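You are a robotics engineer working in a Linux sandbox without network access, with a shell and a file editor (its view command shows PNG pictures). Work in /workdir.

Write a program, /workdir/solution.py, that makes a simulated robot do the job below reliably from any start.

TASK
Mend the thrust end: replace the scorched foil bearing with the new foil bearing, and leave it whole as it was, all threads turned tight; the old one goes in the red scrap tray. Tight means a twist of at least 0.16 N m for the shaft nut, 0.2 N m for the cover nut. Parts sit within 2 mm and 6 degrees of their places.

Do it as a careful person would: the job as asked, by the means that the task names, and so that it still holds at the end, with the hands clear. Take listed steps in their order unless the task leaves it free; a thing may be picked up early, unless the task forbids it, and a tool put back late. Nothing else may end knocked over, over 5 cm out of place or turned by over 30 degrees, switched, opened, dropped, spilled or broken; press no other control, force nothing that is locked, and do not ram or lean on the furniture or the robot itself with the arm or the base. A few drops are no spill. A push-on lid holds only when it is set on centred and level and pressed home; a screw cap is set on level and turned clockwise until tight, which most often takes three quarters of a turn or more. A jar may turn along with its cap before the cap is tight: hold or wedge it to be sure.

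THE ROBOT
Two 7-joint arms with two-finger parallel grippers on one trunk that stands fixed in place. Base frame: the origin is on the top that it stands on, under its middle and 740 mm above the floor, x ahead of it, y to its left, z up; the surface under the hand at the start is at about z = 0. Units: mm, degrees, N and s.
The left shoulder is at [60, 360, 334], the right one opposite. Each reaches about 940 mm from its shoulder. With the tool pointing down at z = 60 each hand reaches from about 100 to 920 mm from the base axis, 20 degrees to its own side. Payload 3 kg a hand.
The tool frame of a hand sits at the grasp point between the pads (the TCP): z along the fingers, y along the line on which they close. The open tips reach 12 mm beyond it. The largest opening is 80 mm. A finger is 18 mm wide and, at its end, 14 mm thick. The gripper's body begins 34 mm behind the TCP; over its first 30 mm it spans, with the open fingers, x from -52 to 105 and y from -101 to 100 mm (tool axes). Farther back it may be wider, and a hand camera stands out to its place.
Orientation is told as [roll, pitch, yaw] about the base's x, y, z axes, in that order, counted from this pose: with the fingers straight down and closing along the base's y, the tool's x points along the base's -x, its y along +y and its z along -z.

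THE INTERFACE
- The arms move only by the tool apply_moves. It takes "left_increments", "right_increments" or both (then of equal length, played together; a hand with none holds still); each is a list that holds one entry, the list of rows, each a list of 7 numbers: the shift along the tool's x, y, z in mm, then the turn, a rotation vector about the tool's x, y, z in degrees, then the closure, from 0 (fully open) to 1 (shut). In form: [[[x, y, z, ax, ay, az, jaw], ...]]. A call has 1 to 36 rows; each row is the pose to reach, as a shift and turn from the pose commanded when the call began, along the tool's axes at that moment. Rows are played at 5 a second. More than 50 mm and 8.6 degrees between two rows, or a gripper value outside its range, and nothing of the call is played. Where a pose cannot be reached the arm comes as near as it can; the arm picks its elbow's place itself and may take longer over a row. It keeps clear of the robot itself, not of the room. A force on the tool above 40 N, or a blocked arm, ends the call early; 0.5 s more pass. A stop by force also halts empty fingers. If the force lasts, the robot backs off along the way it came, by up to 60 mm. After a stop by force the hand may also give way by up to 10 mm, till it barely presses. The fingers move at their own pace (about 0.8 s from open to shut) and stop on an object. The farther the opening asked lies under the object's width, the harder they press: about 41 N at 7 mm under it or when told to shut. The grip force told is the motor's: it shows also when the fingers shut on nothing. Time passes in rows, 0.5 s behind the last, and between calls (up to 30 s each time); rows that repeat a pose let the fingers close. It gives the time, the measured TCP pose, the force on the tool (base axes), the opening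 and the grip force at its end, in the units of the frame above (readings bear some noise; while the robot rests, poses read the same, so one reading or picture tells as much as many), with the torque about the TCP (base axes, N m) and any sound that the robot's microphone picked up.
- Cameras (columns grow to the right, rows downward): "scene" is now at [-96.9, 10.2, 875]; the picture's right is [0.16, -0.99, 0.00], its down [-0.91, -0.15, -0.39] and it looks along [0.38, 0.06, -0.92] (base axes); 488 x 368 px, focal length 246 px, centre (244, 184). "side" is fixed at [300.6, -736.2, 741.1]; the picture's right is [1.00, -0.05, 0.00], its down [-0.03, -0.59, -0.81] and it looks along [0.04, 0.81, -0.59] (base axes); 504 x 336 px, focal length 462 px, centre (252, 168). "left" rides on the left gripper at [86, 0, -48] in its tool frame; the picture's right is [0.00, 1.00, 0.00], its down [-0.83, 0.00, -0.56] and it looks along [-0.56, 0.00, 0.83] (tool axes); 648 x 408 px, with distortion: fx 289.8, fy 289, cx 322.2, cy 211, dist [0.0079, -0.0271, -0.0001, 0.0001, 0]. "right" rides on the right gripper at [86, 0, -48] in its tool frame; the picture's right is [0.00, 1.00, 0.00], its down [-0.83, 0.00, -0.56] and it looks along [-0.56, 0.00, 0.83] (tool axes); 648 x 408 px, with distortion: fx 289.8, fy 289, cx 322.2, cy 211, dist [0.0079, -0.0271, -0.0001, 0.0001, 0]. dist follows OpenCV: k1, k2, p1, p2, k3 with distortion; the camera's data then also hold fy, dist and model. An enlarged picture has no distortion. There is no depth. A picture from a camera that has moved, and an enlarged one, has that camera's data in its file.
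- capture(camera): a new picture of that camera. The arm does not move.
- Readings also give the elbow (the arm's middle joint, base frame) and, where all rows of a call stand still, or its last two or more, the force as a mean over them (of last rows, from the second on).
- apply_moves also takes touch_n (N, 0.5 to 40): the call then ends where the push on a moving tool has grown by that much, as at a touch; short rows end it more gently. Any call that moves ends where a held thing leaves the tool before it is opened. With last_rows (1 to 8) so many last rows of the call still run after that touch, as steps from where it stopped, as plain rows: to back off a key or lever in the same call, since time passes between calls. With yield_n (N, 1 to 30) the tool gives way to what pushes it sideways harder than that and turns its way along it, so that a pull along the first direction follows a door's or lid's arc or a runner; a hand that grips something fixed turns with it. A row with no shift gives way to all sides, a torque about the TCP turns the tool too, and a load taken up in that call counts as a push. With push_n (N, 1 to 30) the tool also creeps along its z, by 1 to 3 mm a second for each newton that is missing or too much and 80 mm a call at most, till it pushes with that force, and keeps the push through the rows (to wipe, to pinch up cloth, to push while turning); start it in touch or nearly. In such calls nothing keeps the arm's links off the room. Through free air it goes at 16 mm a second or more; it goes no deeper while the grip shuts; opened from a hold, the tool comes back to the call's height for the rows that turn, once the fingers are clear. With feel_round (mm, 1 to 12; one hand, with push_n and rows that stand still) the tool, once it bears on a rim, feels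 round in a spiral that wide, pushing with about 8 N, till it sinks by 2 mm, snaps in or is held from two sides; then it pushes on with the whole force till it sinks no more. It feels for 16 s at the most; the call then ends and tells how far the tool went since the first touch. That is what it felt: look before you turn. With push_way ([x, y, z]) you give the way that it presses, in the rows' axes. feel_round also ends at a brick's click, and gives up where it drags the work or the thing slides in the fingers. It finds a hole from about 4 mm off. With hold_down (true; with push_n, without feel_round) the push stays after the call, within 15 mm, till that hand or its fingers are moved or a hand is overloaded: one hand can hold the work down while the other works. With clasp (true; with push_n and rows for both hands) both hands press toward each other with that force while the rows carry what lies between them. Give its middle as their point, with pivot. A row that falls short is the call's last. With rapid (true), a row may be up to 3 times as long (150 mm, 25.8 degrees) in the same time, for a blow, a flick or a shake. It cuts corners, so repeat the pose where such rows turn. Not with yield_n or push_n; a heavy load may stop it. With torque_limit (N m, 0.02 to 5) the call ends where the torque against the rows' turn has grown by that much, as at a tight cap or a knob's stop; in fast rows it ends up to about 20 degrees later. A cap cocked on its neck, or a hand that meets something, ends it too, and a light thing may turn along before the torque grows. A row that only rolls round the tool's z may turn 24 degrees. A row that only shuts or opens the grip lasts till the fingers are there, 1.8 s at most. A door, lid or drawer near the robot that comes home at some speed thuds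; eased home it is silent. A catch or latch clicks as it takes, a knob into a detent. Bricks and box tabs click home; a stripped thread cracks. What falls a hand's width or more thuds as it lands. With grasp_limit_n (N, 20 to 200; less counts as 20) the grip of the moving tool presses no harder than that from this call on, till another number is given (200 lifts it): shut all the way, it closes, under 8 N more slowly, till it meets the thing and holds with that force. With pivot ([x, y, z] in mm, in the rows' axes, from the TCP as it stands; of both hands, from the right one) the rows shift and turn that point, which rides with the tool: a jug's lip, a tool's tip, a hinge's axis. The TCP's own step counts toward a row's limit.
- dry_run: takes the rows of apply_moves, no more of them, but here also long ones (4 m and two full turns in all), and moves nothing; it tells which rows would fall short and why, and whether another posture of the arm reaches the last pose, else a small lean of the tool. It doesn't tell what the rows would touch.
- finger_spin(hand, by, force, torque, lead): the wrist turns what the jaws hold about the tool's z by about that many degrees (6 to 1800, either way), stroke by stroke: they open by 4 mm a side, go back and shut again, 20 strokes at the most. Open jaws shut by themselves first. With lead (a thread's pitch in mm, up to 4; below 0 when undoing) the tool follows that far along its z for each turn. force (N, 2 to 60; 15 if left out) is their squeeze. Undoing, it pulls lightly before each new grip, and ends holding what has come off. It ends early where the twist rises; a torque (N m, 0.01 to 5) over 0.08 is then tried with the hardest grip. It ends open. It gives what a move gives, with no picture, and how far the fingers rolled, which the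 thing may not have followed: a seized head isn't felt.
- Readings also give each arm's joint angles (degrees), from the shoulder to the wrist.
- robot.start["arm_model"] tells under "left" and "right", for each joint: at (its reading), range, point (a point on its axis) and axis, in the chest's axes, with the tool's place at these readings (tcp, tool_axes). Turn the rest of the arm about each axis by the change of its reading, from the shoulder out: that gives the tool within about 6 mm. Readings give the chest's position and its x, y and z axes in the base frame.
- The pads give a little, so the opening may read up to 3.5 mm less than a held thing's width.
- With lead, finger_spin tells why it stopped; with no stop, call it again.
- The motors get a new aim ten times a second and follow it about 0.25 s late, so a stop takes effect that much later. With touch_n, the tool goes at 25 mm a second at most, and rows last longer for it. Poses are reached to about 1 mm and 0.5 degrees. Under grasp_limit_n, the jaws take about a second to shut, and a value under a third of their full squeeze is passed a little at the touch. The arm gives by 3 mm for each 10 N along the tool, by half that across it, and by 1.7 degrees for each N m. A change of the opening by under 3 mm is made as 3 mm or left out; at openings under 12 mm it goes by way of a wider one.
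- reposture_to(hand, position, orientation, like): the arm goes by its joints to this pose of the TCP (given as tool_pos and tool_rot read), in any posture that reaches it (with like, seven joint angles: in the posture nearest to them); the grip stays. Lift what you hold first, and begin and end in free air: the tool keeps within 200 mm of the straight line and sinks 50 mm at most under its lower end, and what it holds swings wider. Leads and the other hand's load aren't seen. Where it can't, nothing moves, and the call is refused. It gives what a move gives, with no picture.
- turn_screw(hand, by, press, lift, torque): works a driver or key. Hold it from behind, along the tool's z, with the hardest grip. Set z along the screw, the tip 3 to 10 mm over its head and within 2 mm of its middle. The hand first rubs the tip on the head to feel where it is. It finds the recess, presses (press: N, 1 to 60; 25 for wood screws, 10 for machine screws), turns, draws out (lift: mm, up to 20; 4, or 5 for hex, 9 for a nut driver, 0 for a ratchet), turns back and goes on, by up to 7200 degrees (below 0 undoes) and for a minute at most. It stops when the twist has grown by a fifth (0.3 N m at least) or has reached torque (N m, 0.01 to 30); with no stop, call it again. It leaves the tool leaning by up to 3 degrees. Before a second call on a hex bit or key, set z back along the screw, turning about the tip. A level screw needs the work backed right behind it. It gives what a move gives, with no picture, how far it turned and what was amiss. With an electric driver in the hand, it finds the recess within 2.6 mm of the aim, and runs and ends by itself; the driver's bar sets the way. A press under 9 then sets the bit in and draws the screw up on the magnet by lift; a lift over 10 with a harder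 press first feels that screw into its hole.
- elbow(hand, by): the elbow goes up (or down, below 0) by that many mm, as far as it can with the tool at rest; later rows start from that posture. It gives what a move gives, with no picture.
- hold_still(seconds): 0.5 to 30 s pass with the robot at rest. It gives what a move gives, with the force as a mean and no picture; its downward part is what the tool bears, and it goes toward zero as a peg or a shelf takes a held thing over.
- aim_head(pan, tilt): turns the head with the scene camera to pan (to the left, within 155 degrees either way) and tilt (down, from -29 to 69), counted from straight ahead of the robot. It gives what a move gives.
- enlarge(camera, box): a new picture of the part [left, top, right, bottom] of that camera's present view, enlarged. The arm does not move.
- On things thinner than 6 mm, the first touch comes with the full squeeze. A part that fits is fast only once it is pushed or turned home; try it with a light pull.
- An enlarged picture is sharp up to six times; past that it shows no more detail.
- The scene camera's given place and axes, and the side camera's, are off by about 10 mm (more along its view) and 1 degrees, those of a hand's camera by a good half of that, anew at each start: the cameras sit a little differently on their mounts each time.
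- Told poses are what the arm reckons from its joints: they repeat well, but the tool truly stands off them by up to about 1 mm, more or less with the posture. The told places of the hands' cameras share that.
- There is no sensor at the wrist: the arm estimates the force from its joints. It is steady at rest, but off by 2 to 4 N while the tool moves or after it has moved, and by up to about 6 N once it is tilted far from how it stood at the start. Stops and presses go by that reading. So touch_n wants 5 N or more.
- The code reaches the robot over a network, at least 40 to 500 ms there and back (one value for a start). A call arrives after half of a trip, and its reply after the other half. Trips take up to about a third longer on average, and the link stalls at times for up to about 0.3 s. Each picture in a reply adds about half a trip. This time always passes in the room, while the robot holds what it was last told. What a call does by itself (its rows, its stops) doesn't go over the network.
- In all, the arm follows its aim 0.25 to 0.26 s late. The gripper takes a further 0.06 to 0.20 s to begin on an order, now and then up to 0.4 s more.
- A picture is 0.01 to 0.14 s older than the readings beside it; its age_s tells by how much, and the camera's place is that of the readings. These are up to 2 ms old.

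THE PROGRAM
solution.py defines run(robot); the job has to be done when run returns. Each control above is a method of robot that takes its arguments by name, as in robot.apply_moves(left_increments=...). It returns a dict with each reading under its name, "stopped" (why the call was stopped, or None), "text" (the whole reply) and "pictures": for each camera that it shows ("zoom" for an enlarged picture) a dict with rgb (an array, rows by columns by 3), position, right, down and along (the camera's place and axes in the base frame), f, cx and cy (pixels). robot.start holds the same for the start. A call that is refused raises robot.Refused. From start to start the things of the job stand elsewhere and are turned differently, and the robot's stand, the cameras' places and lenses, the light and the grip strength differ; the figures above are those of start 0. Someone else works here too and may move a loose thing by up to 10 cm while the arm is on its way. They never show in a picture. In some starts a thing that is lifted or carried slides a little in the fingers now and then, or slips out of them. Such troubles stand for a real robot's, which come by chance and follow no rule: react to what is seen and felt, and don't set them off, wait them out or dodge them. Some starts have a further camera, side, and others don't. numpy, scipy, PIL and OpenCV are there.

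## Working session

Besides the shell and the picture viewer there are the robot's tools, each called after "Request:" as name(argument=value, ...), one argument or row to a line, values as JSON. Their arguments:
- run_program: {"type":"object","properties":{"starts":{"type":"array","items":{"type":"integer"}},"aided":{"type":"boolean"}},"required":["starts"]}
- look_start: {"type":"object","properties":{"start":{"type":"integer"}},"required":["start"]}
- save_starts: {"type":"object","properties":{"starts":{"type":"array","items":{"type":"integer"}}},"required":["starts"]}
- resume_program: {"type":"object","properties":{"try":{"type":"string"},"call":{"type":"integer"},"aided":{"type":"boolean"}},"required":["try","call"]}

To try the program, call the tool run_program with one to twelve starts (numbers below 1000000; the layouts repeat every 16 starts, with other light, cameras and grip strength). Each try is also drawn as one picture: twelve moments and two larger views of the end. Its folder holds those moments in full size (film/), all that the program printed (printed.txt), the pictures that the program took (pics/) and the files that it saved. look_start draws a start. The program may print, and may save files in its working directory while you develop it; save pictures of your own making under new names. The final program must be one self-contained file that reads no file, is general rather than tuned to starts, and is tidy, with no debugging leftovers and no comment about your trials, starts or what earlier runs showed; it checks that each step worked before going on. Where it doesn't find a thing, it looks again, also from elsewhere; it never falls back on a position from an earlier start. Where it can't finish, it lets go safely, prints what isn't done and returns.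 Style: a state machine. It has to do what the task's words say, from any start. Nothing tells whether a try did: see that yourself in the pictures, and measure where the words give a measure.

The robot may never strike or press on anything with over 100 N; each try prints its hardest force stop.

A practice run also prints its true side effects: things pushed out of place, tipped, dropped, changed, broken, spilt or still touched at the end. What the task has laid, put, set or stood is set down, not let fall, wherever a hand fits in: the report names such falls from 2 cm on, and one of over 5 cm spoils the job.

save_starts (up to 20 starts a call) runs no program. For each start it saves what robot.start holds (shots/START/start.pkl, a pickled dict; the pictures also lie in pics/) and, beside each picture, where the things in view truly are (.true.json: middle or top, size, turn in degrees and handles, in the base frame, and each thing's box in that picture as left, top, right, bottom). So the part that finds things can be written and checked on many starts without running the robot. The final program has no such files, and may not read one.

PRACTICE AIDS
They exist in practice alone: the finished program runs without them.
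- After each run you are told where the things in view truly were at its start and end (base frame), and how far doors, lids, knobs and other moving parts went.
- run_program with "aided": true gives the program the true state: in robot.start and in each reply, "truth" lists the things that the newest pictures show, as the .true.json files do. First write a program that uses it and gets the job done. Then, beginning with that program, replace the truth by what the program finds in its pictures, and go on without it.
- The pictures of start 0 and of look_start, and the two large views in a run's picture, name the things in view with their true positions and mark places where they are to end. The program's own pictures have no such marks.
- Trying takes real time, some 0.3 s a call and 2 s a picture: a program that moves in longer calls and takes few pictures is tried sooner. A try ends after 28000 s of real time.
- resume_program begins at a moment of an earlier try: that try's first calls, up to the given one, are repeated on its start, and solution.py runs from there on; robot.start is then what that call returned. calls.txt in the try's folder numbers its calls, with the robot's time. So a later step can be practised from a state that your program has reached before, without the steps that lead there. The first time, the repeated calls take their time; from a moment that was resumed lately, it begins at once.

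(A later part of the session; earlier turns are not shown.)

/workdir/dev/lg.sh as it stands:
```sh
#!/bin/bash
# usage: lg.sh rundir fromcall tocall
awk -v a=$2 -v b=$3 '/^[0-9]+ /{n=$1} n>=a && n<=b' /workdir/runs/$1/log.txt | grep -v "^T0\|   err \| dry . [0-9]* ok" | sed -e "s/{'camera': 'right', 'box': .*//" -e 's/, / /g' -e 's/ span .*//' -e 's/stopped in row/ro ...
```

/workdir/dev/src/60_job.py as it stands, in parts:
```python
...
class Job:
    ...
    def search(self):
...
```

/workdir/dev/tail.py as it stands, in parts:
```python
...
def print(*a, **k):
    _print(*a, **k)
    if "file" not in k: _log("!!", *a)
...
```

Request:
run_program(
  starts=[32,33,34,35,36,37,38,39,40,41,44,46],
  aided=true,
)

```text
start 32: the program ran to its end; ended at 2035 s after 941 calls; force stops 0; side effects: none; picture: runs/026_start32/film.png
truly, at the start (base frame, mm): new foil bearing middle [301.0, -141.0, 15.0], turned 56.0 degrees; thrust cover middle [260.0, -30.0, 110.0], turned -90.0 degrees; cover nut middle [260.0, 23.0, 135.0], turned -90.0 degrees; cover nut middle [260.0, -83.0, 135.0], turned -90.0 degrees; thrust scrap top [205.0, 213.0, 4.0], turned -76.0 degrees; leaflet middle [552.0, 11.0, 133.0], turned -92.0 degrees
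truly, at the end (base frame, mm): thrust cover middle [259.0, -30.0, 110.0], turned -90.0 degrees; cover nut middle [260.0, 23.0, 136.0], turned -33.0 degrees; cover nut middle [260.0, -83.0, 135.0], turned -93.0 degrees; scorched foil bearing middle [205.0, 212.0, 19.0], turned -76.0 degrees; thrust scrap top [205.0, 213.0, 4.0], turned -76.0 degrees; leaflet middle [552.0, 11.0, 133.0], turned -92.0 degrees; red scrap tray middle [205.0, 213.0, 18.0], turned -76.0 degrees; size fifty lip seal middle [75.0, -230.0, 5.0], turned -79.0 degrees
stow (left cover nut): the held thing left the tool
lift_off (scorched bearing): the held thing left the tool
fetch (runner): the held thing left the tool
seat (shaft nut): the held thing left the tool
search (shaft nut): it is nowhere to be seen
The bearing is replaced and all threads are tight.
t 2034.6 real 1838 calls 941

start 33: the program ran to its end; ended at 1256 s after 659 calls; force stops 1, the hardest at 40 N; side effects: none; picture: runs/026_start33/film.png
truly, at the start (base frame, mm): new foil bearing middle [155.0, 93.0, 15.0], turned -50.0 degrees; thrust cover middle [310.0, 20.0, 110.0], turned -90.0 degrees; cover nut middle [310.0, 73.0, 135.0], turned -90.0 degrees; cover nut middle [310.0, -33.0, 135.0], turned -90.0 degrees; thrust scrap top [300.0, 340.0, 4.0], turned -90.0 degrees; leaflet middle [616.0, 35.0, 133.0], turned -94.0 degrees; red scrap tray middle [300.0, 340.0, 18.0], turned -90.0 degrees
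truly, at the end (base frame, mm): new foil bearing middle [310.0, 20.0, 69.0], turned -59.0 degrees; thrust cover middle [310.0, 21.0, 110.0], turned -90.0 degrees; cover nut middle [310.0, 73.0, 136.0], turned 79.0 degrees; cover nut middle [310.0, -33.0, 136.0], turned 133.0 degrees; scorched foil bearing middle [303.0, 338.0, 19.0], turned -170.0 degrees; thrust scrap top [300.0, 340.0, 4.0], turned -90.0 degrees; leaflet middle [616.0, 35.0, 133.0], turned -94.0 degrees; size fifty lip seal middle [125.0, -180.0, 5.0], turned -79.0 degrees; red scrap tray middle [300.0, 340.0, 18.0], turned -90.0 degrees
stow (left cover nut): the held thing left the tool
stow (left cover nut): the held thing left the tool
stow (shaft nut): the held thing left the tool
inspect (cover): it is not seen in its seat
The bearing is replaced and all threads are tight.
t 1256.0 real 1224 calls 659

start 34: the program ran to its end; ended at 1002 s after 515 calls; force stops 1, the hardest at 40 N; side effects: none; picture: runs/026_start34/film.png
truly, at the start (base frame, mm): new foil bearing middle [117.0, 48.0, 15.0], turned -20.0 degrees; thrust cover middle [260.0, -30.0, 110.0], turned -90.0 degrees; cover nut middle [260.0, 23.0, 135.0], turned -90.0 degrees; cover nut middle [260.0, -83.0, 135.0], turned -90.0 degrees; thrust scrap top [250.0, 290.0, 4.0], turned -90.0 degrees; leaflet middle [549.0, -28.0, 133.0], turned -94.0 degrees; red scrap tray middle [250.0, 290.0, 18.0], turned -90.0 degrees
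truly, at the end (base frame, mm): new foil bearing middle [260.0, -30.0, 69.0], turned -34.0 degrees; thrust cover middle [260.0, -30.0, 110.0], turned -90.0 degrees; cover nut middle [260.0, 23.0, 136.0], turned 30.0 degrees; cover nut middle [260.0, -83.0, 135.0], turned 8.0 degrees; scorched foil bearing middle [249.0, 289.0, 19.0], turned 14.0 degrees; thrust scrap top [250.0, 290.0, 4.0], turned -90.0 degrees; leaflet middle [549.0, -28.0, 133.0], turned -94.0 degrees; size fifty lip seal middle [75.0, -230.0, 5.0], turned -79.0 degrees; red scrap tray middle [250.0, 290.0, 18.0], turned -90.0 degrees
seat (new bearing): the force on the tool passed its limit at 40 N
fetch (right cover nut): the fingers shut to 0 mm
The bearing is replaced and all threads are tight.
t 1002.4 real 1001 calls 515

start 35: the program ran to its end; ended at 1308 s after 567 calls; force stops 1, the hardest at 40 N; side effects: none; picture: runs/026_start35/film.png
truly, at the start (base frame, mm): new foil bearing middle [248.0, 130.0, 15.0], turned 146.0 degrees; thrust cover middle [260.0, -30.0, 110.0], turned -90.0 degrees; cover nut middle [260.0, 23.0, 135.0], turned -90.0 degrees; cover nut middle [260.0, -83.0, 135.0], turned -90.0 degrees; thrust scrap top [250.0, 290.0, 4.0], turned -90.0 degrees; leaflet middle [527.0, 80.0, 133.0], turned -105.0 degrees
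truly, at the end (base frame, mm): new foil bearing middle [260.0, -30.0, 69.0], turned -162.0 degrees; thrust cover middle [261.0, -30.0, 110.0], turned -90.0 degrees; cover nut middle [260.0, 23.0, 136.0], turned 126.0 degrees; cover nut middle [260.0, -83.0, 135.0], turned 14.0 degrees; scorched foil bearing middle [240.0, 284.0, 19.0], turned -12.0 degrees; thrust scrap top [250.0, 290.0, 4.0], turned -90.0 degrees; leaflet middle [527.0, 80.0, 133.0], turned -105.0 degrees; size fifty lip seal middle [75.0, -230.0, 5.0], turned -79.0 degrees; red scrap tray middle [250.0, 290.0, 18.0], turned -90.0 degrees
stow (right cover nut): out of reach
fetch (new bearing): it is not where it was
fetch (runner): the force on the tool passed its limit at 40 N
The bearing is replaced and all threads are tight.
t 1308.2 real 1197 calls 567

start 36: the program ran to its end; ended at 953 s after 455 calls; force stops 0; side effects: none; picture: runs/026_start36/film.png
truly, at the start (base frame, mm): new foil bearing middle [150.0, 51.0, 15.0], turned -27.0 degrees; thrust cover middle [310.0, 20.0, 110.0], turned -90.0 degrees; cover nut middle [310.0, 73.0, 135.0], turned -90.0 degrees; cover nut middle [310.0, -33.0, 135.0], turned -90.0 degrees; thrust scrap top [325.0, 202.0, 4.0], turned 55.0 degrees; leaflet middle [541.0, 5.0, 133.0], turned -86.0 degrees
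truly, at the end (base frame, mm): thrust cover middle [311.0, 20.0, 110.0], turned -90.0 degrees; cover nut middle [310.0, 73.0, 136.0], turned 8.0 degrees; cover nut middle [310.0, -33.0, 135.0], turned -7.0 degrees; scorched foil bearing middle [325.0, 200.0, 19.0], turned -41.0 degrees; thrust scrap top [325.0, 202.0, 4.0], turned 55.0 degrees; leaflet middle [541.0, 5.0, 133.0], turned -86.0 degrees; red scrap tray middle [325.0, 202.0, 18.0], turned 55.0 degrees; size fifty lip seal middle [125.0, -180.0, 5.0], turned -79.0 degrees
The bearing is replaced and all threads are tight.
t 953.2 real 968 calls 455

start 37: the program ran to its end; ended at 994 s after 463 calls; force stops 0; side effects: none; picture: runs/026_start37/film.png
truly, at the start (base frame, mm): new foil bearing middle [233.0, 168.0, 15.0], turned -86.0 degrees; thrust cover middle [310.0, 20.0, 110.0], turned -90.0 degrees; cover nut middle [310.0, 73.0, 135.0], turned -90.0 degrees; cover nut middle [310.0, -33.0, 135.0], turned -90.0 degrees; thrust scrap top [300.0, 340.0, 4.0], turned -90.0 degrees; leaflet middle [520.0, -72.0, 133.0], turned -96.0 degrees
truly, at the end (base frame, mm): new foil bearing middle [310.0, 20.0, 69.0], turned -117.0 degrees; thrust cover middle [311.0, 20.0, 110.0], turned -90.0 degrees; cover nut middle [310.0, 73.0, 136.0], turned 40.0 degrees; cover nut middle [310.0, -33.0, 135.0], turned -11.0 degrees; scorched foil bearing middle [300.0, 339.0, 19.0], turned -91.0 degrees; thrust scrap top [300.0, 340.0, 4.0], turned -90.0 degrees; leaflet middle [520.0, -72.0, 133.0], turned -96.0 degrees; size fifty lip seal middle [125.0, -180.0, 5.0], turned -79.0 degrees; red scrap tray middle [300.0, 340.0, 18.0], turned -90.0 degrees
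The bearing is replaced and all threads are tight.
t 993.9 real 981 calls 463

start 38: the program ran to its end; ended at 1136 s after 502 calls; force stops 1, the hardest at 40 N; side effects: none; picture: runs/026_start38/film.png
truly, at the start (base frame, mm): new foil bearing middle [120.0, 21.0, 15.0], turned 111.0 degrees; thrust cover middle [260.0, -30.0, 110.0], turned -90.0 degrees; cover nut middle [260.0, 23.0, 135.0], turned -90.0 degrees; cover nut middle [260.0, -83.0, 135.0], turned -90.0 degrees; thrust scrap top [250.0, 290.0, 4.0], turned -90.0 degrees; leaflet middle [484.0, -114.0, 133.0], turned -102.0 degrees
truly, at the end (base frame, mm): thrust cover middle [259.0, -29.0, 110.0], turned -90.0 degrees; cover nut middle [260.0, 23.0, 136.0], turned 102.0 degrees; cover nut middle [260.0, -83.0, 136.0], turned 48.0 degrees; scorched foil bearing middle [250.0, 291.0, 19.0], turned 0.0 degrees; thrust scrap top [250.0, 290.0, 4.0], turned -90.0 degrees; leaflet middle [484.0, -114.0, 133.0], turned -102.0 degrees; size fifty lip seal middle [75.0, -230.0, 5.0], turned -79.0 degrees; red scrap tray middle [250.0, 290.0, 18.0], turned -90.0 degrees
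fetch (runner): the held thing left the tool
tighten (right cover nut): the force on the tool passed its limit at 40 N
The bearing is replaced and all threads are tight.
t 1135.9 real 1100 calls 502

start 39: the program ran to its end; ended at 989 s after 551 calls; force stops 0; side effects: none; picture: runs/026_start39/film.png
truly, at the start (base frame, mm): new foil bearing middle [123.0, 151.0, 15.0], turned 60.0 degrees; thrust cover middle [260.0, -30.0, 110.0], turned -90.0 degrees; cover nut middle [260.0, 23.0, 135.0], turned -90.0 degrees; cover nut middle [260.0, -83.0, 135.0], turned -90.0 degrees; thrust scrap top [250.0, 290.0, 4.0], turned -90.0 degrees; leaflet middle [494.0, -35.0, 133.0], turned -102.0 degrees; red scrap tray middle [250.0, 290.0, 18.0], turned -90.0 degrees
truly, at the end (base frame, mm): new foil bearing middle [260.0, -30.0, 69.0], turned 61.0 degrees; thrust cover middle [260.0, -30.0, 110.0], turned -90.0 degrees; cover nut middle [260.0, 23.0, 136.0], turned 114.0 degrees; cover nut middle [260.0, -83.0, 135.0], turned 111.0 degrees; scorched foil bearing middle [248.0, 292.0, 19.0], turned -170.0 degrees; thrust scrap top [250.0, 290.0, 4.0], turned -90.0 degrees; leaflet middle [494.0, -35.0, 133.0], turned -102.0 degrees; size fifty lip seal middle [75.0, -230.0, 5.0], turned -79.0 degrees; red scrap tray middle [250.0, 290.0, 18.0], turned -90.0 degrees
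The bearing is replaced and all threads are tight.
t 989.2 real 1018 calls 551

start 40: the program ran to its end; ended at 995 s after 478 calls; force stops 0; side effects: none; picture: runs/026_start40/film.png
truly, at the start (base frame, mm): new foil bearing middle [255.0, -188.0, 15.0], turned 33.0 degrees; thrust cover middle [260.0, -30.0, 110.0], turned -90.0 degrees; cover nut middle [260.0, 23.0, 135.0], turned -90.0 degrees; cover nut middle [260.0, -83.0, 135.0], turned -90.0 degrees; thrust scrap top [250.0, 290.0, 4.0], turned -90.0 degrees; leaflet middle [561.0, -31.0, 133.0], turned -86.0 degrees
truly, at the end (base frame, mm): new foil bearing middle [260.0, -30.0, 69.0], turned -157.0 degrees; thrust cover middle [260.0, -30.0, 110.0], turned -90.0 degrees; cover nut middle [260.0, 23.0, 136.0], turned 4.0 degrees; cover nut middle [260.0, -83.0, 135.0], turned -13.0 degrees; scorched foil bearing middle [251.0, 290.0, 19.0], turned -80.0 degrees; thrust scrap top [250.0, 290.0, 4.0], turned -90.0 degrees; leaflet middle [561.0, -31.0, 133.0], turned -86.0 degrees; size fifty lip seal middle [75.0, -230.0, 5.0], turned -79.0 degrees; red scrap tray middle [250.0, 290.0, 18.0], turned -90.0 degrees
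The bearing is replaced and all threads are tight.
t 994.7 real 1000 calls 478

start 41: the program ran to its end; ended at 1653 s after 796 calls; force stops 0; side effects: none; picture: runs/026_start41/film.png
truly, at the start (base frame, mm): new foil bearing middle [223.0, 107.0, 15.0], turned -119.0 degrees; thrust cover middle [310.0, -30.0, 110.0], turned -90.0 degrees; cover nut middle [310.0, 23.0, 135.0], turned -90.0 degrees; cover nut middle [310.0, -83.0, 135.0], turned -90.0 degrees; thrust scrap top [346.0, 134.0, 4.0], turned 102.0 degrees; leaflet middle [614.0, -18.0, 133.0], turned -95.0 degrees; red scrap tray middle [346.0, 134.0, 18.0], turned 102.0 degrees
truly, at the end (base frame, mm): new foil bearing middle [310.0, -29.0, 69.0], turned -149.0 degrees; thrust cover middle [310.0, -30.0, 110.0], turned -90.0 degrees; cover nut middle [310.0, 23.0, 136.0], turned 45.0 degrees; cover nut middle [310.0, -83.0, 135.0], turned -141.0 degrees; scorched foil bearing middle [346.0, 124.0, 26.0], turned 13.0 degrees; thrust scrap top [345.0, 137.0, 4.0], turned 103.0 degrees; red scrap tray middle [345.0, 137.0, 18.0], turned 103.0 degrees; leaflet middle [614.0, -18.0, 133.0], turned -95.0 degrees; size fifty lip seal middle [125.0, -230.0, 5.0], turned -79.0 degrees
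scrap (scorched bearing): the held thing left the tool
seat (shaft nut): the held thing left the tool
stow (shaft nut): the held thing left the tool
The bearing is replaced and all threads are tight.
t 1652.9 real 1591 calls 796

start 44: the program ran to its end; ended at 894 s after 452 calls; force stops 0; side effects: none; picture: runs/026_start44/film.png
truly, at the start (base frame, mm): new foil bearing middle [308.0, 138.0, 15.0], turned 103.0 degrees; thrust cover middle [260.0, -30.0, 110.0], turned -90.0 degrees; cover nut middle [260.0, 23.0, 135.0], turned -90.0 degrees; cover nut middle [260.0, -83.0, 135.0], turned -90.0 degrees; thrust scrap top [171.0, 156.0, 4.0], turned 53.0 degrees; leaflet middle [527.0, -144.0, 133.0], turned -99.0 degrees
truly, at the end (base frame, mm): new foil bearing middle [260.0, -30.0, 69.0], turned 124.0 degrees; thrust cover middle [260.0, -30.0, 110.0], turned -90.0 degrees; cover nut middle [260.0, 23.0, 136.0], turned 131.0 degrees; cover nut middle [260.0, -83.0, 135.0], turned -59.0 degrees; scorched foil bearing middle [173.0, 156.0, 19.0], turned -140.0 degrees; thrust scrap top [171.0, 156.0, 4.0], turned 53.0 degrees; red scrap tray middle [171.0, 156.0, 18.0], turned 53.0 degrees; leaflet middle [527.0, -144.0, 133.0], turned -99.0 degrees; size fifty lip seal middle [75.0, -230.0, 5.0], turned -79.0 degrees
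The bearing is replaced and all threads are tight.
t 894.1 real 933 calls 452

start 46: the program ran to its end; ended at 1018 s after 511 calls; force stops 0; side effects: none; picture: runs/026_start46/film.png
truly, at the start (base frame, mm): new foil bearing middle [282.0, -88.0, 15.0], turned -100.0 degrees; thrust cover middle [310.0, 20.0, 110.0], turned -90.0 degrees; cover nut middle [310.0, 73.0, 135.0], turned -90.0 degrees; cover nut middle [310.0, -33.0, 135.0], turned -90.0 degrees; thrust scrap top [254.0, 215.0, 4.0], turned -97.0 degrees; leaflet middle [569.0, -44.0, 133.0], turned -80.0 degrees; red scrap tray middle [254.0, 215.0, 18.0], turned -97.0 degrees
truly, at the end (base frame, mm): new foil bearing middle [310.0, 20.0, 69.0], turned -66.0 degrees; thrust cover middle [311.0, 20.0, 110.0], turned -90.0 degrees; cover nut middle [310.0, 73.0, 136.0], turned 9.0 degrees; cover nut middle [310.0, -33.0, 136.0], turned 55.0 degrees; scorched foil bearing middle [248.0, 210.0, 19.0], turned -116.0 degrees; thrust scrap top [254.0, 215.0, 4.0], turned -97.0 degrees; leaflet middle [569.0, -44.0, 133.0], turned -80.0 degrees; red scrap tray middle [254.0, 215.0, 18.0], turned -97.0 degrees; size fifty lip seal middle [125.0, -180.0, 5.0], turned -79.0 degrees
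stow (shaft nut): the held thing left the tool
The bearing is replaced and all threads are tight.
t 1018.4 real 1005 calls 511
```

```bash
cd /workdir; cp -r dev/src dev/src_v5; python dev/sumup.py 026 9 | cut -c1-170; cat dev/tight.py; python dev/tight.py 026 | cut -c1-220
```

```text
026_start32 calls 941
   [122] stow (left cover nut): the held thing left the tool cover nut [260.0, 23.0, 142.0] [134.0, 149.0] yaw 94.0 tilt 0
   [259] lift_off (scorched bearing): the held thing left the tool scorched foil bearing [260.0, -30.0, 74.0] [58.0, 90.0] yaw -96.0 tilt 2
   [315] fetch (runner): the held thing left the tool thrust runner [411.0, -329.0, 10.0] [0.0, 20.0] yaw -88.0 tilt 0
   [355] seat (shaft nut): the held thing left the tool 
   [666] search (shaft nut): it is nowhere to be seen 
026_start33 calls 659
   [123] stow (left cover nut): the held thing left the tool cover nut [310.0, 73.0, 142.0] [134.0, 149.0] yaw 149.0 tilt 0
   [144] stow (left cover nut): the held thing left the tool cover nut [296.0, 181.0, 8.0] [0.0, 15.0] yaw 96.0 tilt 0
   [280] stow (shaft nut): the held thing left the tool shaft nut [504.0, 174.0, 8.0] [0.0, 15.0] yaw 30.0 tilt 0
   [608] inspect (cover): it is not seen in its seat 
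026_start34 calls 515
   [264] seat (new bearing): the force on the tool passed its limit at 40 N 
   [362] fetch (right cover nut): the fingers shut to 0 mm 
026_start35 calls 567
   [81] stow (right cover nut): out of reach 
   [287] fetch (new bearing): it is not where it was 
   [376] fetch (runner): the force on the tool passed its limit at 40 N 
026_start36 calls 455
026_start37 calls 463
026_start38 calls 502
   [277] fetch (runner): the held thing left the tool thrust runner [320.0, -180.0, 10.0] [0.0, 20.0] yaw 121.0 tilt 0
   [423] tighten (right cover nut): the force on the tool passed its limit at 40 N 
026_start39 calls 551
026_start40 calls 478
026_start41 calls 796
   [237] scrap (scorched bearing): the held thing left the tool scorched foil bearing [352.0, -10.0, 92.0] [54.0, 131.0] yaw 30.0 tilt 65
   [409] seat (shaft nut): the held thing left the tool shaft nut [518.0, 111.0, 13.0] [-3.0, 29.0] yaw 174.0 tilt 90
   [416] MOVED red scrap tray [346.0, 134.0, 18.0] [345.0, 137.0, 18.0] 
   [552] stow (shaft nut): the held thing left the tool shaft nut [159.0, 141.0, 13.0] [-5.0, 31.0] yaw -21.0 tilt 90
026_start44 calls 452
026_start46 calls 511
   [204] stow (shaft nut): the held thing left the tool shaft nut [104.0, 94.0, 8.0] [0.0, 15.0] yaw 57.0 tilt 0
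import sys,glob,re
for d in sorted(glob.glob(f'/workdir/runs/{sys.argv[1]}_start*'),key=lambda x:int(x.split('start')[1])):
    T=open(d+'/log.txt').read()
    for blk in T.split('\n== '):
        if blk.startswith('TIGHTEN'):
            z=[float(m) for m in re.findall(r'fit \w+ \[\s*\S+\s+\S+\s+([\d.]+)',blk)]
            tz=re.findall(r'n=1\d .* Tz (\S+) w \S+ g (\S+)',blk); y=re.findall(r'truth (?:cover|shaft) nut \[(\S+), (\S+), (1\d\d)\S+ .* yaw (\S+)',blk)
            print(d.split('_')[-1],blk.split(' t ')[0][8:13],'z',' '.join(f'{v:.1f}' for v in z),'| Tz',' '.join(t for t,g in tz[-6:]),'g',tz[-2][1] if len(tz)>1 else '','yaw',[a[3] for a in y[-4:]])
start32 shaft z 110.2 109.3 108.3 107.0 106.1 104.8 104.1 103.8 | Tz -0.28 -0.15 -0.19 -0.22 0.09 -0.17 g 45.0 yaw ['-177.0', '-118.0', '-58.0', '-117.0']
start32 right z 132.6 132.0 130.9 130.0 129.3 128.4 127.7 127.2 127.2 | Tz -0.12 -0.23 -0.1 -0.15 -0.04 -0.32 g 45.4 yaw ['-29.0', '30.0', '-88.0', '-93.0']
start32 left  z 132.6 131.8 131.0 130.1 129.5 128.4 127.7 127.6 127.6 127.5 | Tz -0.16 -0.26 -0.24 -0.1 -0.12 -0.24 g 45.4 yaw ['-33.0', '-93.0', '-33.0', '-93.0']
start33 shaft z 110.9 109.8 109.0 108.0 106.8 105.9 104.7 104.6 104.6 | Tz -0.03 -0.13 0.04 0.01 0.14 -0.16 g 45.2 yaw ['23.0', '83.0', '23.0', '23.0']
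start33 right z 133.7 132.7 131.8 131.2 130.7 129.5 128.6 128.8 128.8 | Tz -0.1 -0.1 -0.1 -0.09 0.16 -0.1 g 45.0 yaw ['144.0', '-156.0', '134.0', '133.0']
start33 left  z 134.0 133.1 132.3 131.3 130.4 129.5 129.1 128.9 | Tz 0.01 0.0 0.0 0.06 0.43 -0.03 g 44.3 yaw ['159.0', '133.0', '79.0', '133.0']
start34 shaft z 110.7 109.6 108.5 107.5 105.8 105.4 104.1 103.8 | Tz -0.05 0.02 -0.12 -0.08 0.1 -0.29 g 39.9 yaw ['-1.0', '59.0', '119.0', '59.0']
start34 right z 132.9 132.2 131.3 130.5 128.9 128.7 128.0 127.7 | Tz -0.08 -0.18 -0.14 -0.28 0.12 -0.1 g 40.7 yaw ['21.0', '81.0', '140.0', '8.0']
start34 left  z 132.9 132.0 131.3 130.4 129.7 128.9 127.9 127.8 127.9 | Tz -0.04 -0.16 0.08 -0.11 0.03 -0.18 g 40.2 yaw ['30.0', '8.0', '30.0', '8.0']
start35 shaft z 110.6 109.5 108.4 107.3 106.5 105.2 104.4 104.2 | Tz 0.06 0.07 0.07 -0.03 0.41 0.16 g 43.8 yaw ['90.0', '150.0', '-150.0', '149.0']
start35 right z 132.9 132.1 131.1 130.4 129.5 128.8 127.8 127.5 | Tz 0.22 0.1 0.1 0.12 0.34 0.03 g 44.2 yaw ['18.0', '76.0', '137.0', '14.0']
start35 left  z 133.0 132.1 131.2 130.4 129.3 128.8 128.0 127.8 127.5 | Tz 0.29 0.09 0.23 0.03 0.35 -0.02 g 43.8 yaw ['126.0', '14.0', '126.0', '14.0']
start36 shaft z 110.9 109.7 108.7 107.6 106.3 105.7 104.4 104.3 104.2 104.2 | Tz -0.08 -0.23 -0.19 -0.21 -0.12 -0.28 g 51.8 yaw ['88.0', '27.0', '27.0', '27.0']
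start36 right z 133.0 132.3 131.5 130.5 129.7 128.8 127.9 127.7 | Tz -0.17 -0.32 -0.26 -0.29 0.06 -0.34 g 52.5 yaw ['-28.0', '31.0', '91.0', '-7.0']
start36 left  z 133.2 132.2 131.3 130.8 129.9 129.0 128.2 128.1 128.0 127.8 | Tz -0.29 -0.13 -0.33 -0.19 -0.36 -0.24 g 51.8 yaw ['9.0', '-7.0', '8.0', '-7.0']
start37 shaft z 110.6 109.6 108.5 107.4 106.1 105.3 104.2 104.0 | Tz 0.15 0.02 0.35 0.01 0.37 0.05 g 44.0 yaw ['-28.0', '31.0', '90.0', '32.0']
start37 right z 132.8 131.9 131.2 130.3 129.7 128.6 127.8 127.4 127.5 127.4 | Tz 0.18 0.09 0.25 0.1 0.42 0.12 g 43.9 yaw ['141.0', '6.0', '-5.0', '-11.0']
start37 left  z 132.6 132.0 130.9 130.2 129.2 128.8 127.7 127.5 | Tz 0.11 -0.02 0.27 0.12 0.28 0.03 g 44.3 yaw ['121.0', '-11.0', '40.0', '-11.0']
start38 shaft z 110.6 109.5 108.4 107.5 106.2 105.2 104.2 104.0 104.1 | Tz -0.13 -0.09 0.05 -0.09 0.22 -0.05 g 37.5 yaw ['-168.0', '-108.0', '-169.0', '-169.0']
start38 right z 133.0 132.1 131.3 130.6 129.7 128.8 128.0 127.8 127.7 | Tz -0.04 0.1 -0.04 -0.01 -0.05 0.03 g 0.1 yaw ['65.0', '124.0', '54.0', '52.0']
start38 right z 127.7 127.8 127.7 | Tz -0.13 0.01 0.03 -0.12 0.13 -0.12 g 38.0 yaw ['51.0', '49.0', '48.0']
start38 left  z 132.8 131.9 131.1 130.4 129.7 128.6 127.8 127.8 | Tz -0.17 -0.11 -0.22 -0.08 0.1 -0.19 g 37.5 yaw ['179.0', '48.0', '102.0', '48.0']
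start39 shaft z 110.8 109.8 108.8 107.7 106.5 105.6 104.5 104.2 104.5 104.4 | Tz 0.11 0.07 0.05 -0.03 0.18 0.21 g 45.1 yaw ['-138.0', '161.0', '161.0', '161.0']
start39 right z 133.0 132.4 131.5 130.8 129.6 129.0 128.1 127.8 127.8 128.1 | Tz 0.06 0.11 0.01 -0.02 0.25 -0.01 g 45.4 yaw ['-135.0', '119.0', '114.0', '111.0']
start39 left  z 133.3 132.4 131.4 130.9 130.0 129.4 128.0 128.3 | Tz -0.04 0.12 0.07 0.06 0.31 0.0 g 45.6 yaw ['174.0', '111.0', '114.0', '111.0']
start40 shaft z 110.3 109.5 108.3 107.4 106.1 105.4 104.2 104.2 | Tz 0.04 -0.01 0.03 0.0 0.41 0.03 g 41.1 yaw ['95.0', '154.0', '-146.0', '155.0']
start40 right z 132.7 131.9 131.0 130.4 129.5 128.5 127.6 127.6 | Tz 0.17 0.14 0.05 0.09 0.32 0.02 g 41.2 yaw ['38.0', '99.0', '159.0', '-13.0']
start40 left  z 133.0 132.1 130.9 130.2 129.4 128.7 127.9 127.8 127.4 | Tz 0.23 -0.04 0.25 0.14 0.23 -0.13 g 41.3 yaw ['15.0', '-13.0', '4.0', '-13.0']
start41 shaft z 110.7 109.8 108.8 107.9 106.7 105.6 104.8 104.4 104.4 | Tz 0.01 0.15 0.18 0.14 0.26 0.01 g 45.5 yaw ['41.0', '101.0', '41.0', '41.0']
start41 right z 133.4 132.6 131.7 130.5 130.0 129.2 128.2 127.8 | Tz 0.11 0.06 0.01 0.0 0.13 -0.16 g 44.8 yaw ['-152.0', '-92.0', '-32.0', '-141.0']
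start41 left  z 133.1 132.5 131.6 130.9 130.2 128.9 128.3 128.1 127.9 | Tz 0.21 -0.02 0.07 -0.11 0.25 -0.07 g 45.2 yaw ['45.0', '-141.0', '45.0', '-141.0']
start44 shaft z 110.7 109.6 108.7 107.7 106.6 105.3 104.5 104.3 | Tz 0.13 0.1 0.25 0.09 0.31 0.14 g 44.5 yaw ['74.0', '134.0', '-166.0', '134.0']
start44 right z 133.1 132.3 131.4 130.6 129.7 128.8 127.9 127.5 127.7 | Tz 0.07 0.03 0.25 0.22 0.42 0.07 g 43.4 yaw ['51.0', '111.0', '-53.0', '-59.0']
start44 left  z 133.2 132.3 131.6 130.7 129.9 129.0 128.2 128.2 128.2 | Tz 0.14 -0.14 0.28 0.12 0.45 0.11 g 44.1 yaw ['135.0', '-59.0', '131.0', '-59.0']
start46 shaft z 110.8 109.3 108.2 107.5 106.4 105.2 104.3 104.2 104.1 104.2 | Tz 0.04 -0.03 -0.04 -0.14 -0.17 -0.12 g 39.7 yaw ['102.0', '43.0', '43.0', '43.0']
start46 right z 132.8 132.3 131.4 130.3 129.5 128.8 128.0 127.8 127.9 127.9 | Tz 0.09 0.04 0.06 0.0 0.23 -0.2 g 40.0 yaw ['132.0', '57.0', '56.0', '55.0']
start46 left  z 133.0 131.8 131.4 130.5 129.5 128.9 127.8 127.5 127.8 128.0 | Tz 0.07 -0.07 -0.2 -0.19 0.07 -0.13 g 39.8 yaw ['10.0', '55.0', '9.0', '55.0']
```

```bash
cd /workdir; f() { dev/lg.sh 026_start$1 $2 $3 ${4:-200} | grep -v "enlarge" | sed 's/ q \[.*//'; echo; }; f 34 258 266 230 | grep -v truth; f 34 355 366 | grep -v "truth.*135.0\]" | head -24; f 35 78 82 330 | grep -v truth
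```

```text
258 t=496.0 r n=3 p [259.5 -30.1 153.0] [0.1 0.0 130.1] F [-0.2 -0.5 -1.2] Tz -0.02 w 48.9 g 39.6
259 t=503.8 r n=36 {'touch_n': 8} p [260.1 -30.5 103.0] [0.1 0.0 130.1] F [0.3 0.2 -1.3] Tz -0.01 w 48.9 g 39.7
260 t=506.2 r n=18 {'touch_n': 8} p [260.6 -30.2 94.9] [0.1 0.0 130.1] F [0.1 0.6 -2.9] Tz 0.12 w 48.9 g 40.4 ["row 9 TOUCH
 fit NEW_BEARING [260.35 -30.41 64.06] yaw 130.1 tilt 0.1 score 0.43 moved [-0. 0.27 -0.08] g1 0.1s
262 t=509.9 r n=24 {'touch_n': 14} p [259.9 -30.3 84.5] [0.1 0.1 135.6] F [0.5 -1.1 -1.8] Tz -0.13 w 48.9 g 39.6 ["row 15 TOUCH
263 t=511.0 r n=5 {'touch_n': 8} p [259.9 -30.3 84.6] [0.1 0.1 135.6] F [1.1 -1.3 -2.1] Tz -0.04 w 48.9 g 39.8 ["row 3 TOUCH
264 t=511.9 r n=2 p [260.0 -30.1 84.8] [0.0 0.1 135.6] F [0.6 -1.5 0.3] Tz -0.16 w 61.9 g 0.1 ['row 1 the force on the tool passed its limit at 40 N (the readings are from after the stop)
!! seat (new bearing): the force on the tool passed its limit at 40 N
== RECOVER new bearing t 511.9 real 536
265 t=513.0 r n=0 {'seconds': 0.5} p [260.0 -30.1 84.8] [0.0 0.1 135.6] F [0.6 -1.0 0.5] Tz -0.16 w 49.1 g 0.8
266 t=514.3 r n=2 p [260.0 -30.1 84.7] [0.0 0.1 135.6] F [0.7 -1.5 0.4] Tz -0.17 w 62.2 g 0.0

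355 t=686.0 r n=2 p [260.3 -30.2 168.2] [0.1 0.0 89.7] F [0.7 -0.7 -1.1] Tz -0.23 w 34.0 g 0.0
356 t=691.6 r n=25 p [229.9 119.8 104.7] [-0.1 0.2 -115.0] F [-1.2 -0.4 0.1] Tz 0.0 w 34.0 g 0.2
 truth cover nut [340.0 -150.0 8.0] [0.0 15.0] yaw 24.0 tilt 0
 truth cover nut [230.0 121.0 8.0] [0.0 15.0] yaw 90.0 tilt 0
 fit COVER_NUT [229.97 120.04 0. ] yaw -109.9 tilt 0.0 score 0.48 moved [-0.17 0.03 0. ] g1 0.1s
358 t=693.2 r n=4 p [230.2 120.5 44.7] [-0.1 0.2 -115.0] F [-0.1 0.3 0.9] Tz -0.11 w 34.0 g 0.1
 truth cover nut [340.0 -150.0 8.0] [0.0 15.0] yaw 24.0 tilt 0
 truth cover nut [230.0 121.0 8.0] [0.0 15.0] yaw 90.0 tilt 0
 fit COVER_NUT [230.34 120.31 0. ] yaw -109.9 tilt 0.0 score 0.50 moved [0.37 0.27 0. ] g1 0.1s
360 t=694.4 r n=2 p [230.4 120.4 44.9] [-0.1 0.2 -115.0] F [0.2 0.2 0.9] Tz -0.1 w 34.0 g 0.1
361 t=697.5 r n=13 {'touch_n': 8} p [231.1 120.3 14.8] [-0.1 0.2 -115.0] F [-1.3 -1.3 0.8] Tz -0.06 w 34.0 g 0.2
362 t=698.9 r n=2 p [231.0 120.3 14.8] [0.4 0.2 -115.0] F [-1.1 -1.2 0.4] Tz 0.12 w 0.0 g 31.2
!! fetch (right cover nut): the fingers shut to 0 mm
== RECOVER right cover nut t 698.9 real 704
363 t=700.0 r n=0 {'seconds': 0.5} p [231.0 120.3 14.8] [0.4 0.2 -115.0] F [-1.1 -1.2 0.4] Tz 0.15 w 0.0 g 30.9
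364 t=701.3 r n=2 p [231.0 120.3 14.8] [0.4 0.2 -115.0] F [-1.1 -1.4 0.3] Tz 0.15 w 34.0 g 0.1
366 t=702.6 r n=3 p [230.7 120.0 30.8] [0.4 0.2 -115.0] F [-1.2 -0.8 -0.9] Tz -0.26 w 34.0 g 0.1
== SEARCH right cover nut t 702.6 real 706
 examine [230.34 120.31 7.5 ]

79 t=200.9 r n=16 p [329.9 108.6 59.8] [-0.1 -0.1 -140.2] F [2.2 -2.2 0.6] Tz -0.04 w 24.8 g 44.1
80 capture {'camera': 'right'}
81 t=203.1 r n=3 p [329.9 108.0 42.2] [-0.1 0.0 -140.2] F [2.0 -0.1 -1.2] Tz 0.09 w 24.8 g 43.6 ['right hand out of reach approached as far as the arm can: row 2 (row 2: joint 1 2 at its end (1 is at the shoulder); short by 10.0 mm and 0.0 degrees)']
!! stow (right cover nut): out of reach
== RECOVER right cover nut t 203.1 real 224
82 t=204.6 r n=0 {'seconds': 0.5} p [330.0 108.0 41.7] [-0.1 -0.1 -140.2] F [1.6 0.0 -1.0] Tz 0.04 w 24.8 g 44.7
```

```bash
cd /workdir; f() { dev/lg.sh 026_start$1 $2 $3 ${4:-200} | grep -v "enlarge" | sed 's/ q \[.*//'; echo; }; f 35 368 383 210 | head -26; f 38 419 424 230 | grep -v truth; f 33 606 616 | grep -v " t=" | head -14
```

```text
 GRASP right [ 321.28 -179.1 20.5 95. -0. -0. ] (20.5 23.5 40) 0.5s
369 t=837.9 r n=2 p [260.2 -28.8 109.5] [-0.2 0.0 51.0] F [-0.4 0.3 -1.5] Tz 0.06 w 39.7 g 0.1
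370 t=841.4 r n=12 p [323.7 -177.3 111.2] [-0.1 0.0 95.8] F [-0.1 -0.1 -1.0] Tz 0.15 w 39.7 g 0.0
 truth thrust runner [321.0 -179.0 10.0] [0.0 20.0] yaw 139.0 tilt 0
 fit RUNNER [ 321.1 -178.91 0. ] yaw 99.8 tilt 0.0 score 0.53 moved [-0.18 0.19 0. ] g1 0.1s
372 t=844.0 r n=4 p [322.1 -178.3 50.1] [-0.1 0.0 95.9] F [1.0 -1.0 1.4] Tz 0.19 w 39.7 g 0.0
 truth thrust runner [321.0 -179.0 10.0] [0.0 20.0] yaw 139.0 tilt 0
 fit RUNNER [ 321.35 -179.15 0. ] yaw 99.8 tilt 0.0 score 0.51 moved [ 0.25 -0.24 0. ] g1 0.1s
374 t=846.1 r n=2 p [321.9 -179.0 50.2] [-0.1 0.0 95.0] F [2.0 -0.6 0.7] Tz 0.16 w 39.7 g 0.0
375 t=849.5 r n=12 {'touch_n': 8} p [322.3 -178.7 20.3] [0.0 0.0 95.0] F [0.7 -0.9 1.0] Tz 0.07 w 39.7 g 0.1
376 t=851.0 r n=2 p [322.2 -178.8 20.5] [-0.1 0.0 95.0] F [0.6 0.2 -0.9] Tz 0.05 w 23.5 g 44.0 ['row 1 the force on the tool passed its limit at 40 N (the readings are from after the stop)
!! fetch (runner): the force on the tool passed its limit at 40 N
== RECOVER runner t 851.0 real 773
377 t=852.6 r n=0 {'seconds': 0.5} p [322.1 -178.8 20.4] [0.0 0.0 95.0] F [0.3 0.0 -0.1] Tz 0.07 w 25.4 g 0.0
378 t=854.2 r n=2 p [322.1 -178.8 20.3] [0.0 0.0 95.0] F [0.4 0.3 -0.2] Tz 0.06 w 39.5 g 0.1
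380 t=856.0 r n=2 p [322.2 -178.7 30.9] [0.0 0.0 95.0] F [0.8 -1.2 -1.0] Tz 0.06 w 39.5 g 0.0
== SEARCH runner t 856.0 real 776
 examine [ 321.35 -179.15 10. ]
382 t=859.5 r n=9 p [321.1 -179.2 129.5] [-0.1 -0.1 62.1] F [1.0 -0.9 -0.6] Tz -0.07 w 39.5 g 0.1
 truth thrust runner [322.0 -179.0 10.0] [0.0 20.0] yaw 139.0 tilt 0

 fit COVER_NUT [259.61 -83.35 127.76] yaw -89.9 tilt 0.0 score 0.42 moved [ 0. 0.06 -0.6 ] g1 0.1s
420 t=951.4 r n=15 p [259.8 -82.8 141.6] [-0.1 -0.1 -50.6] F [3.3 2.7 0.6] Tz -0.01 w 24.8 g 38.3
421 t=955.9 r n=15 p [259.2 -83.2 142.8] [-0.2 0.1 -110.8] F [1.0 -0.8 -1.0] Tz -0.05 w 33.8 g 0.1
 fit COVER_NUT [259.49 -83.3 127.67] yaw -89.9 tilt 0.0 score 0.41 moved [ 0. -0.09 -0.74] g1 0.1s
423 t=959.7 r n=15 p [259.9 -83.1 142.2] [-0.1 -0.2 62.0] F [-0.3 0.8 1.0] Tz 0.03 w 25.0 g 37.8 ['row 11 the force on the tool passed its limit at 40 N (the readings are from after the stop)
!! tighten (right cover nut): the force on the tool passed its limit at 40 N
== RECOVER right cover nut t 959.7 real 929
424 t=961.0 r n=0 {'seconds': 0.5} p [259.9 -83.1 142.2] [-0.1 -0.2 61.9] F [0.4 -0.2 1.9] Tz 0.09 w 24.8 g 38.2

 fit COVER [309.55 20.96 72.24] yaw -90.6 tilt 0.0 score 0.36 moved [-0. 0. -2.24] g1 0.1s
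!! inspect (cover): it is not seen in its seat
== RECOVER cover t 1145.8 real 1119
== SEARCH cover t 1149.3 real 1121
 examine [309.55 20.95 110.38]
 truth thrust cover [310.0 21.0 110.0] [70.0 150.0] yaw -90.0 tilt 0
 truth cover nut [310.0 73.0 136.0] [128.0 143.0] yaw 79.0 tilt 0
 truth cover nut [310.0 -33.0 136.0] [128.0 143.0] yaw 133.0 tilt 0
 truth thrust cover [310.0 21.0 110.0] [70.0 150.0] yaw -90.0 tilt 0
 truth cover nut [310.0 73.0 136.0] [128.0 143.0] yaw 79.0 tilt 0
 truth cover nut [310.0 -33.0 136.0] [128.0 143.0] yaw 133.0 tilt 0
 fit COVER [310.37 21.06 70.46] yaw -90.6 tilt 0.0 score 0.38 moved [ 0.82 0.1 -13.04] g1 0.4s
 fit COVER [310.56 21.21 70.45] yaw -90.6 tilt 0.3 score 0.38 moved [ 0.19 0.16 -0.01] g1 0.4s
```

```bash
cd /workdir; dev/lg.sh 026_start35 30 90 400 | grep " t=\|==" | sed 's/ F \[.*q \[/ q [/' | awk 'NR<9 || NR>34' | cut -c1-130; python - <<'E'
import glob,re
import numpy as np
for d in sorted(glob.glob('/workdir/runs/026_start*')):
    Q=[];n=0
    for l in open(d+'/log.txt'):
        m=re.search(r' r n=.* q \[(.*)\]',l)
        if m: Q.append([int(v) for v in m[1].split(',')])
        n+= 'n=0 {\'hand' in l
    Q=np.array(Q); print(d[-7:],'unwinds',n,Q.min(0),Q.max(0))
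E
```

```text
32 t=71.8 r n=13 p [250.9 -26.6 269.4] [0.1 0.1 105.2] q [103 -32 -43 152 -26 55 -25]
35 t=76.7 r n=13 p [251.6 17.5 239.8] [0.0 0.2 45.4] q [98 -16 -36 148 -13 46 28]
38 t=81.8 r n=14 p [251.3 -27.1 239.8] [0.3 -0.1 -24.7] q [84 -23 -25 155 -13 46 95]
41 t=87.9 r n=19 p [250.9 -51.3 225.2] [0.1 0.2 85.0] q [100 -31 -45 158 -29 48 -5]
== MAP t 87.9 real 95
== UNSCREW right cover nut t 87.9 real 120
43 t=101.6 r n=2 p [250.9 -51.3 225.1] [0.1 0.2 85.0] q [100 -31 -45 158 -29 48 -5]
44 t=105.6 r n=15 p [260.1 -82.9 167.5] [-0.2 0.1 9.1] q [84 -20 -35 165 -21 33 60]
82 t=204.6 r n=0 {'seconds': 0.5} p [330.0 108.0 41.7] [-0.1 -0.1 -140.2] q [164 -99 -97 121 -101 88 -114]
84 t=206.5 r n=2 p [330.0 108.0 42.6] [-0.1 -0.1 -140.2] q [164 -99 -97 121 -101 88 -114]
== STOW right cover nut t 206.5 real 227
start32 unwinds 1 [ -65  -55 -103   82  -48   -5 -206] [145  68  94 171  74 104 110]
start33 unwinds 3 [ -74  -46  -87   75  -53   10 -202] [132  64  68 167  47  93 110]
start34 unwinds 0 [ -32  -50  -80   85  -62   -3 -198] [124  50  60 172  39  80 116]
start35 unwinds 2 [ -62  -99 -108   75 -101   -3 -202] [164  65  72 171  53  90 115]
start36 unwinds 2 [ -77  -45  -66   85  -75   -1 -198] [124  45 120 172  44  82 110]
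start37 unwinds 4 [-102  -55 -146   72  -62    6 -198] [159  69 121 171  57  85 109]
start38 unwinds 2 [ -44  -44  -77   84  -60   -2 -198] [122  54  74 171  41  81 114]
start39 unwinds 2 [ -74  -56  -82   85  -66   14 -205] [129  49 121 167  57  85 118]
start40 unwinds 1 [ -31  -46  -67   85  -72   -3 -204] [114  54  75 170  55  79 112]
start41 unwinds 3 [ -54  -69 -141   84  -82  -30 -197] [164  48  83 167  42  83 111]
start44 unwinds 1 [ -20  -45 -143   84  -88   -2 -200] [164  48  84 173  42  80 113]
start46 unwinds 1 [ -50  -63  -82   83  -52    2 -198] [151  43 110 165  48  95 109]
```

```bash
cd /workdir; dev/lg.sh 026_start35 44 90 400 | grep " t=\|==" | sed 's/ F \[.*q \[/ q [/' | cut -c1-130 | awk 'NR<7 || NR>19'; python - <<'E'
import pickle,numpy as np
s=pickle.load(open('/workdir/shots/3/start.pkl','rb'))
m=s['arm_model']['right']
for k in m: print(k,np.round(m[k],2).tolist())
print(s['right_elbow'])
E
```

```text
44 t=105.6 r n=15 p [260.1 -82.9 167.5] [-0.2 0.1 9.1] q [84 -20 -35 165 -21 33 60]
46 t=107.9 r n=2 p [260.1 -82.9 165.2] [0.2 -0.2 9.2] q [84 -20 -35 166 -21 32 60]
47 t=110.9 r n=10 {'touch_n': 8} p [259.9 -83.1 142.1] [0.2 -0.1 9.1] q [85 -14 -36 166 -19 26 58]
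50 t=113.8 r n=5 p [259.9 -83.0 142.2] [0.1 0.2 -50.9] q [78 -13 -27 166 -13 26 114]
51 t=118.0 r n=15 p [260.0 -82.8 143.1] [0.1 0.3 -110.9] q [120 -38 -79 162 -60 45 -154]
52 t=122.1 r n=15 p [260.2 -82.8 143.0] [0.0 -0.1 -50.7] q [77 -13 -27 166 -14 26 114]
73 t=187.0 r n=15 p [260.1 -82.2 148.4] [-0.1 -0.2 -51.1] q [76 -14 -25 166 -13 28 115]
75 t=192.1 r n=15 p [259.6 -82.9 148.9] [0.0 0.2 -110.8] q [119 -39 -77 162 -58 46 -155]
76 t=193.9 r n=4 p [259.8 -83.0 153.8] [0.0 0.3 -110.9] q [118 -40 -76 162 -59 47 -155]
77 t=195.7 r n=4 p [259.8 -83.1 168.2] [0.0 0.3 -110.8] q [116 -43 -72 162 -57 50 -156]
== STOW right cover nut t 195.7 real 216
79 t=200.9 r n=16 p [329.9 108.6 59.8] [-0.1 -0.1 -140.2] q [164 -99 -95 122 -100 90 -114]
81 t=203.1 r n=3 p [329.9 108.0 42.2] [-0.1 0.0 -140.2] q [164 -99 -97 121 -101 88 -114]
== RECOVER right cover nut t 203.1 real 224
82 t=204.6 r n=0 {'seconds': 0.5} p [330.0 108.0 41.7] [-0.1 -0.1 -140.2] q [164 -99 -97 121 -101 88 -114]
84 t=206.5 r n=2 p [330.0 108.0 42.6] [-0.1 -0.1 -140.2] q [164 -99 -97 121 -101 88 -114]
== STOW right cover nut t 206.5 real 227
at [24.9, -3.49, 4.61, 111.58, 0.29, 71.86, 29.45]
range [[-164.0, 164.0], [-99.0, 99.0], [-164.0, 164.0], [6.0, 174.0], [-164.0, 164.0], [-33.0, 179.0], [-209.0, 119.0]]
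point [[60.0, -360.0, 0.0], [60.0, -360.0, 0.0], [42.6, -368.1, 315.4], [114.2, -327.5, 320.5], [454.3, -135.3, 279.6], [454.3, -135.3, 279.6], [531.0, -92.0, 172.6]]
axis [[0.0, 0.0, 1.0], [-0.42, 0.91, 0.0], [-0.06, -0.03, 1.0], [-0.49, 0.87, -0.0], [0.83, 0.47, -0.31], [-0.49, 0.87, 0.0], [0.0, 0.0, -1.0]]Traceback (most recent call last):
  File "<stdin>", line 4, in <module>
    return _wrapfunc(a, 'round', decimals=decimals, out=out)
    return _wrapit(obj, method, *args, **kwds)
    result = getattr(arr, method)(*args, **kwds)
numpy._core._exceptions._UFuncOutputCastingError: Cannot cast ufunc 'multiply' output from dtype('float64') to dtype('bool') with casting rule 'same_kind'
```

```bash
cd /workdir; dev/lg.sh 026_start32 352 760 400 | grep -v "fit \|capture\|enlarge\|truth cover" | grep -v " t=" | grep -v "truth" | sed 's/ q \[.*//' | cut -c1-150 | awk '/dry/{n++; last=$0; next} {if(n) print "   dry x" n, substr(last,1,120); n=0; print}' | head -50; dev/lg.sh 026_start32 352 356 200 | grep " t="| sed 's/ q \[.*//'
```

```text
== SEAT shaft nut t 749.5 real 698
!! seat (shaft nut): the held thing left the tool
== RECOVER shaft nut t 752.1 real 701
== SEARCH shaft nut t 756.5 real 703
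 examine [ 350.2 -145.4 139.5]
 EXAM nut 0.13 false [ 331.47 -120.61 10.93] 50
 examine [259.75 -30.4 104. ]
 EXAM nut 0.00 false [ 350.2 -145.4 139.5] 0
 peaks (215,258)=1.00 (345,-215)=0.99 (192,265)=0.93 (230,240)=0.88
 examine [215. 257.5 0. ]
   dry x2 405 dry r 25 right hand would fall short: row 20 21 22 23 24 25 (row 20: the arm would meet the other arm; short by 9.0 
 EXAM nut 0.18 false [211.23 245.25 16.98] 90
 examine [ 345. -215. 0.]
 EXAM nut 0.39 true [ 341.58 -227.19 7.5 ] 180
LIES shaft(342,-227,8)t180
== FETCH shaft nut t 873.3 real 802
 GRASP right [ 344.04 -227.65 16.09 169.37 5.53 29.49] (14.5 25 34) 1.3s
== STOW shaft nut t 894.5 real 818
== SEARCH shaft nut t 911.5 real 835
 examine [ 510.62 -379.8 14.11]
 EXAM nut 0.33 true [ 507.11 -383.29 12.98] 90
 examine [259.75 -30.4 104. ]
 EXAM nut 0.00 true [ 510.62 -379.8 14.11] 100
 peaks (212,260)=1.00 (230,242)=0.92 (510,-382)=0.99 (305,-92)=0.97
 examine [212.5 260. 0. ]
   dry x2 480 dry r 25 right hand would fall short: row 20 21 22 23 24 25 (row 20: the arm would meet the other arm; short by 15.0
 EXAM nut 0.18 false [213.46 244.25 16.98] 90
 examine [230. 242.5 0. ]
 EXAM nut 0.00 true [ 510.62 -379.8 14.11] 100
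 examine [ 510. -382.5 0. ]
 EXAM nut 0.34 true [ 506.41 -383.12 12.98] 90
 examine [305. -92.5 0. ]
 EXAM nut 0.17 false [ 290.07 -103.83 82.98] 90
LIES shaft(506,-383,13)t90WRONG[511.0 -384.0 13.0]t90
== FETCH shaft nut t 1065.4 real 964
 GRASP right [ 510.61 -384.75 17.31 158.78 10.86 27.97] (14.5 25 34) 0.5s
== STOW shaft nut t 1086.3 real 979
== SEARCH shaft nut t 1103.0 real 997
 examine [ 510.03 -379.94 9.31]
 EXAM nut 0.38 true [ 509.75 -380.23 6.72] 179
 examine [259.75 -30.4 104. ]
 EXAM nut 0.13 false [249.36 -33.76 111.44] 9
 peaks (212,260)=1.00 (508,-370)=1.00 (230,242)=0.91 (230,182)=0.98
 examine [212.5 260. 0. ]
   dry x2 567 dry r 25 right hand would fall short: row 20 21 22 23 24 25 (row 20: the arm would meet the other arm; short by 13.0
 EXAM nut 0.18 false [209.84 246.19 16.98] 90
 examine [ 507.5 -370. 0. ]
 EXAM nut 0.39 true [ 510.02 -380.19 7.5 ] 180
LIES shaft(510,-380,8)t180
== FETCH shaft nut t 1225.9 real 1099
352 t=747.9 r n=2 p [369.9 -189.9 15.3] [0.0 0.0 5.0] F [-1.1 -0.5 1.0] Tz -0.08 w 24.4 g 45.3
353 t=749.5 r n=4 p [369.4 -190.5 28.9] [0.0 0.0 5.0] F [-1.5 -0.9 -2.3] Tz -0.16 w 24.4 g 45.1
355 t=752.1 r n=22 p [350.1 -145.4 132.0] [-0.2 0.3 38.3] F [-0.1 -0.5 -1.3] Tz -0.18 w 0.0 g 34.4 ['row 7 the held thing left the tool
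356 t=753.4 r n=0 {'seconds': 0.5} p [350.2 -145.4 132.0] [-0.2 0.3 38.3] F [-0.3 -0.6 -0.9] Tz -0.15 w 0.0 g 34.3
```

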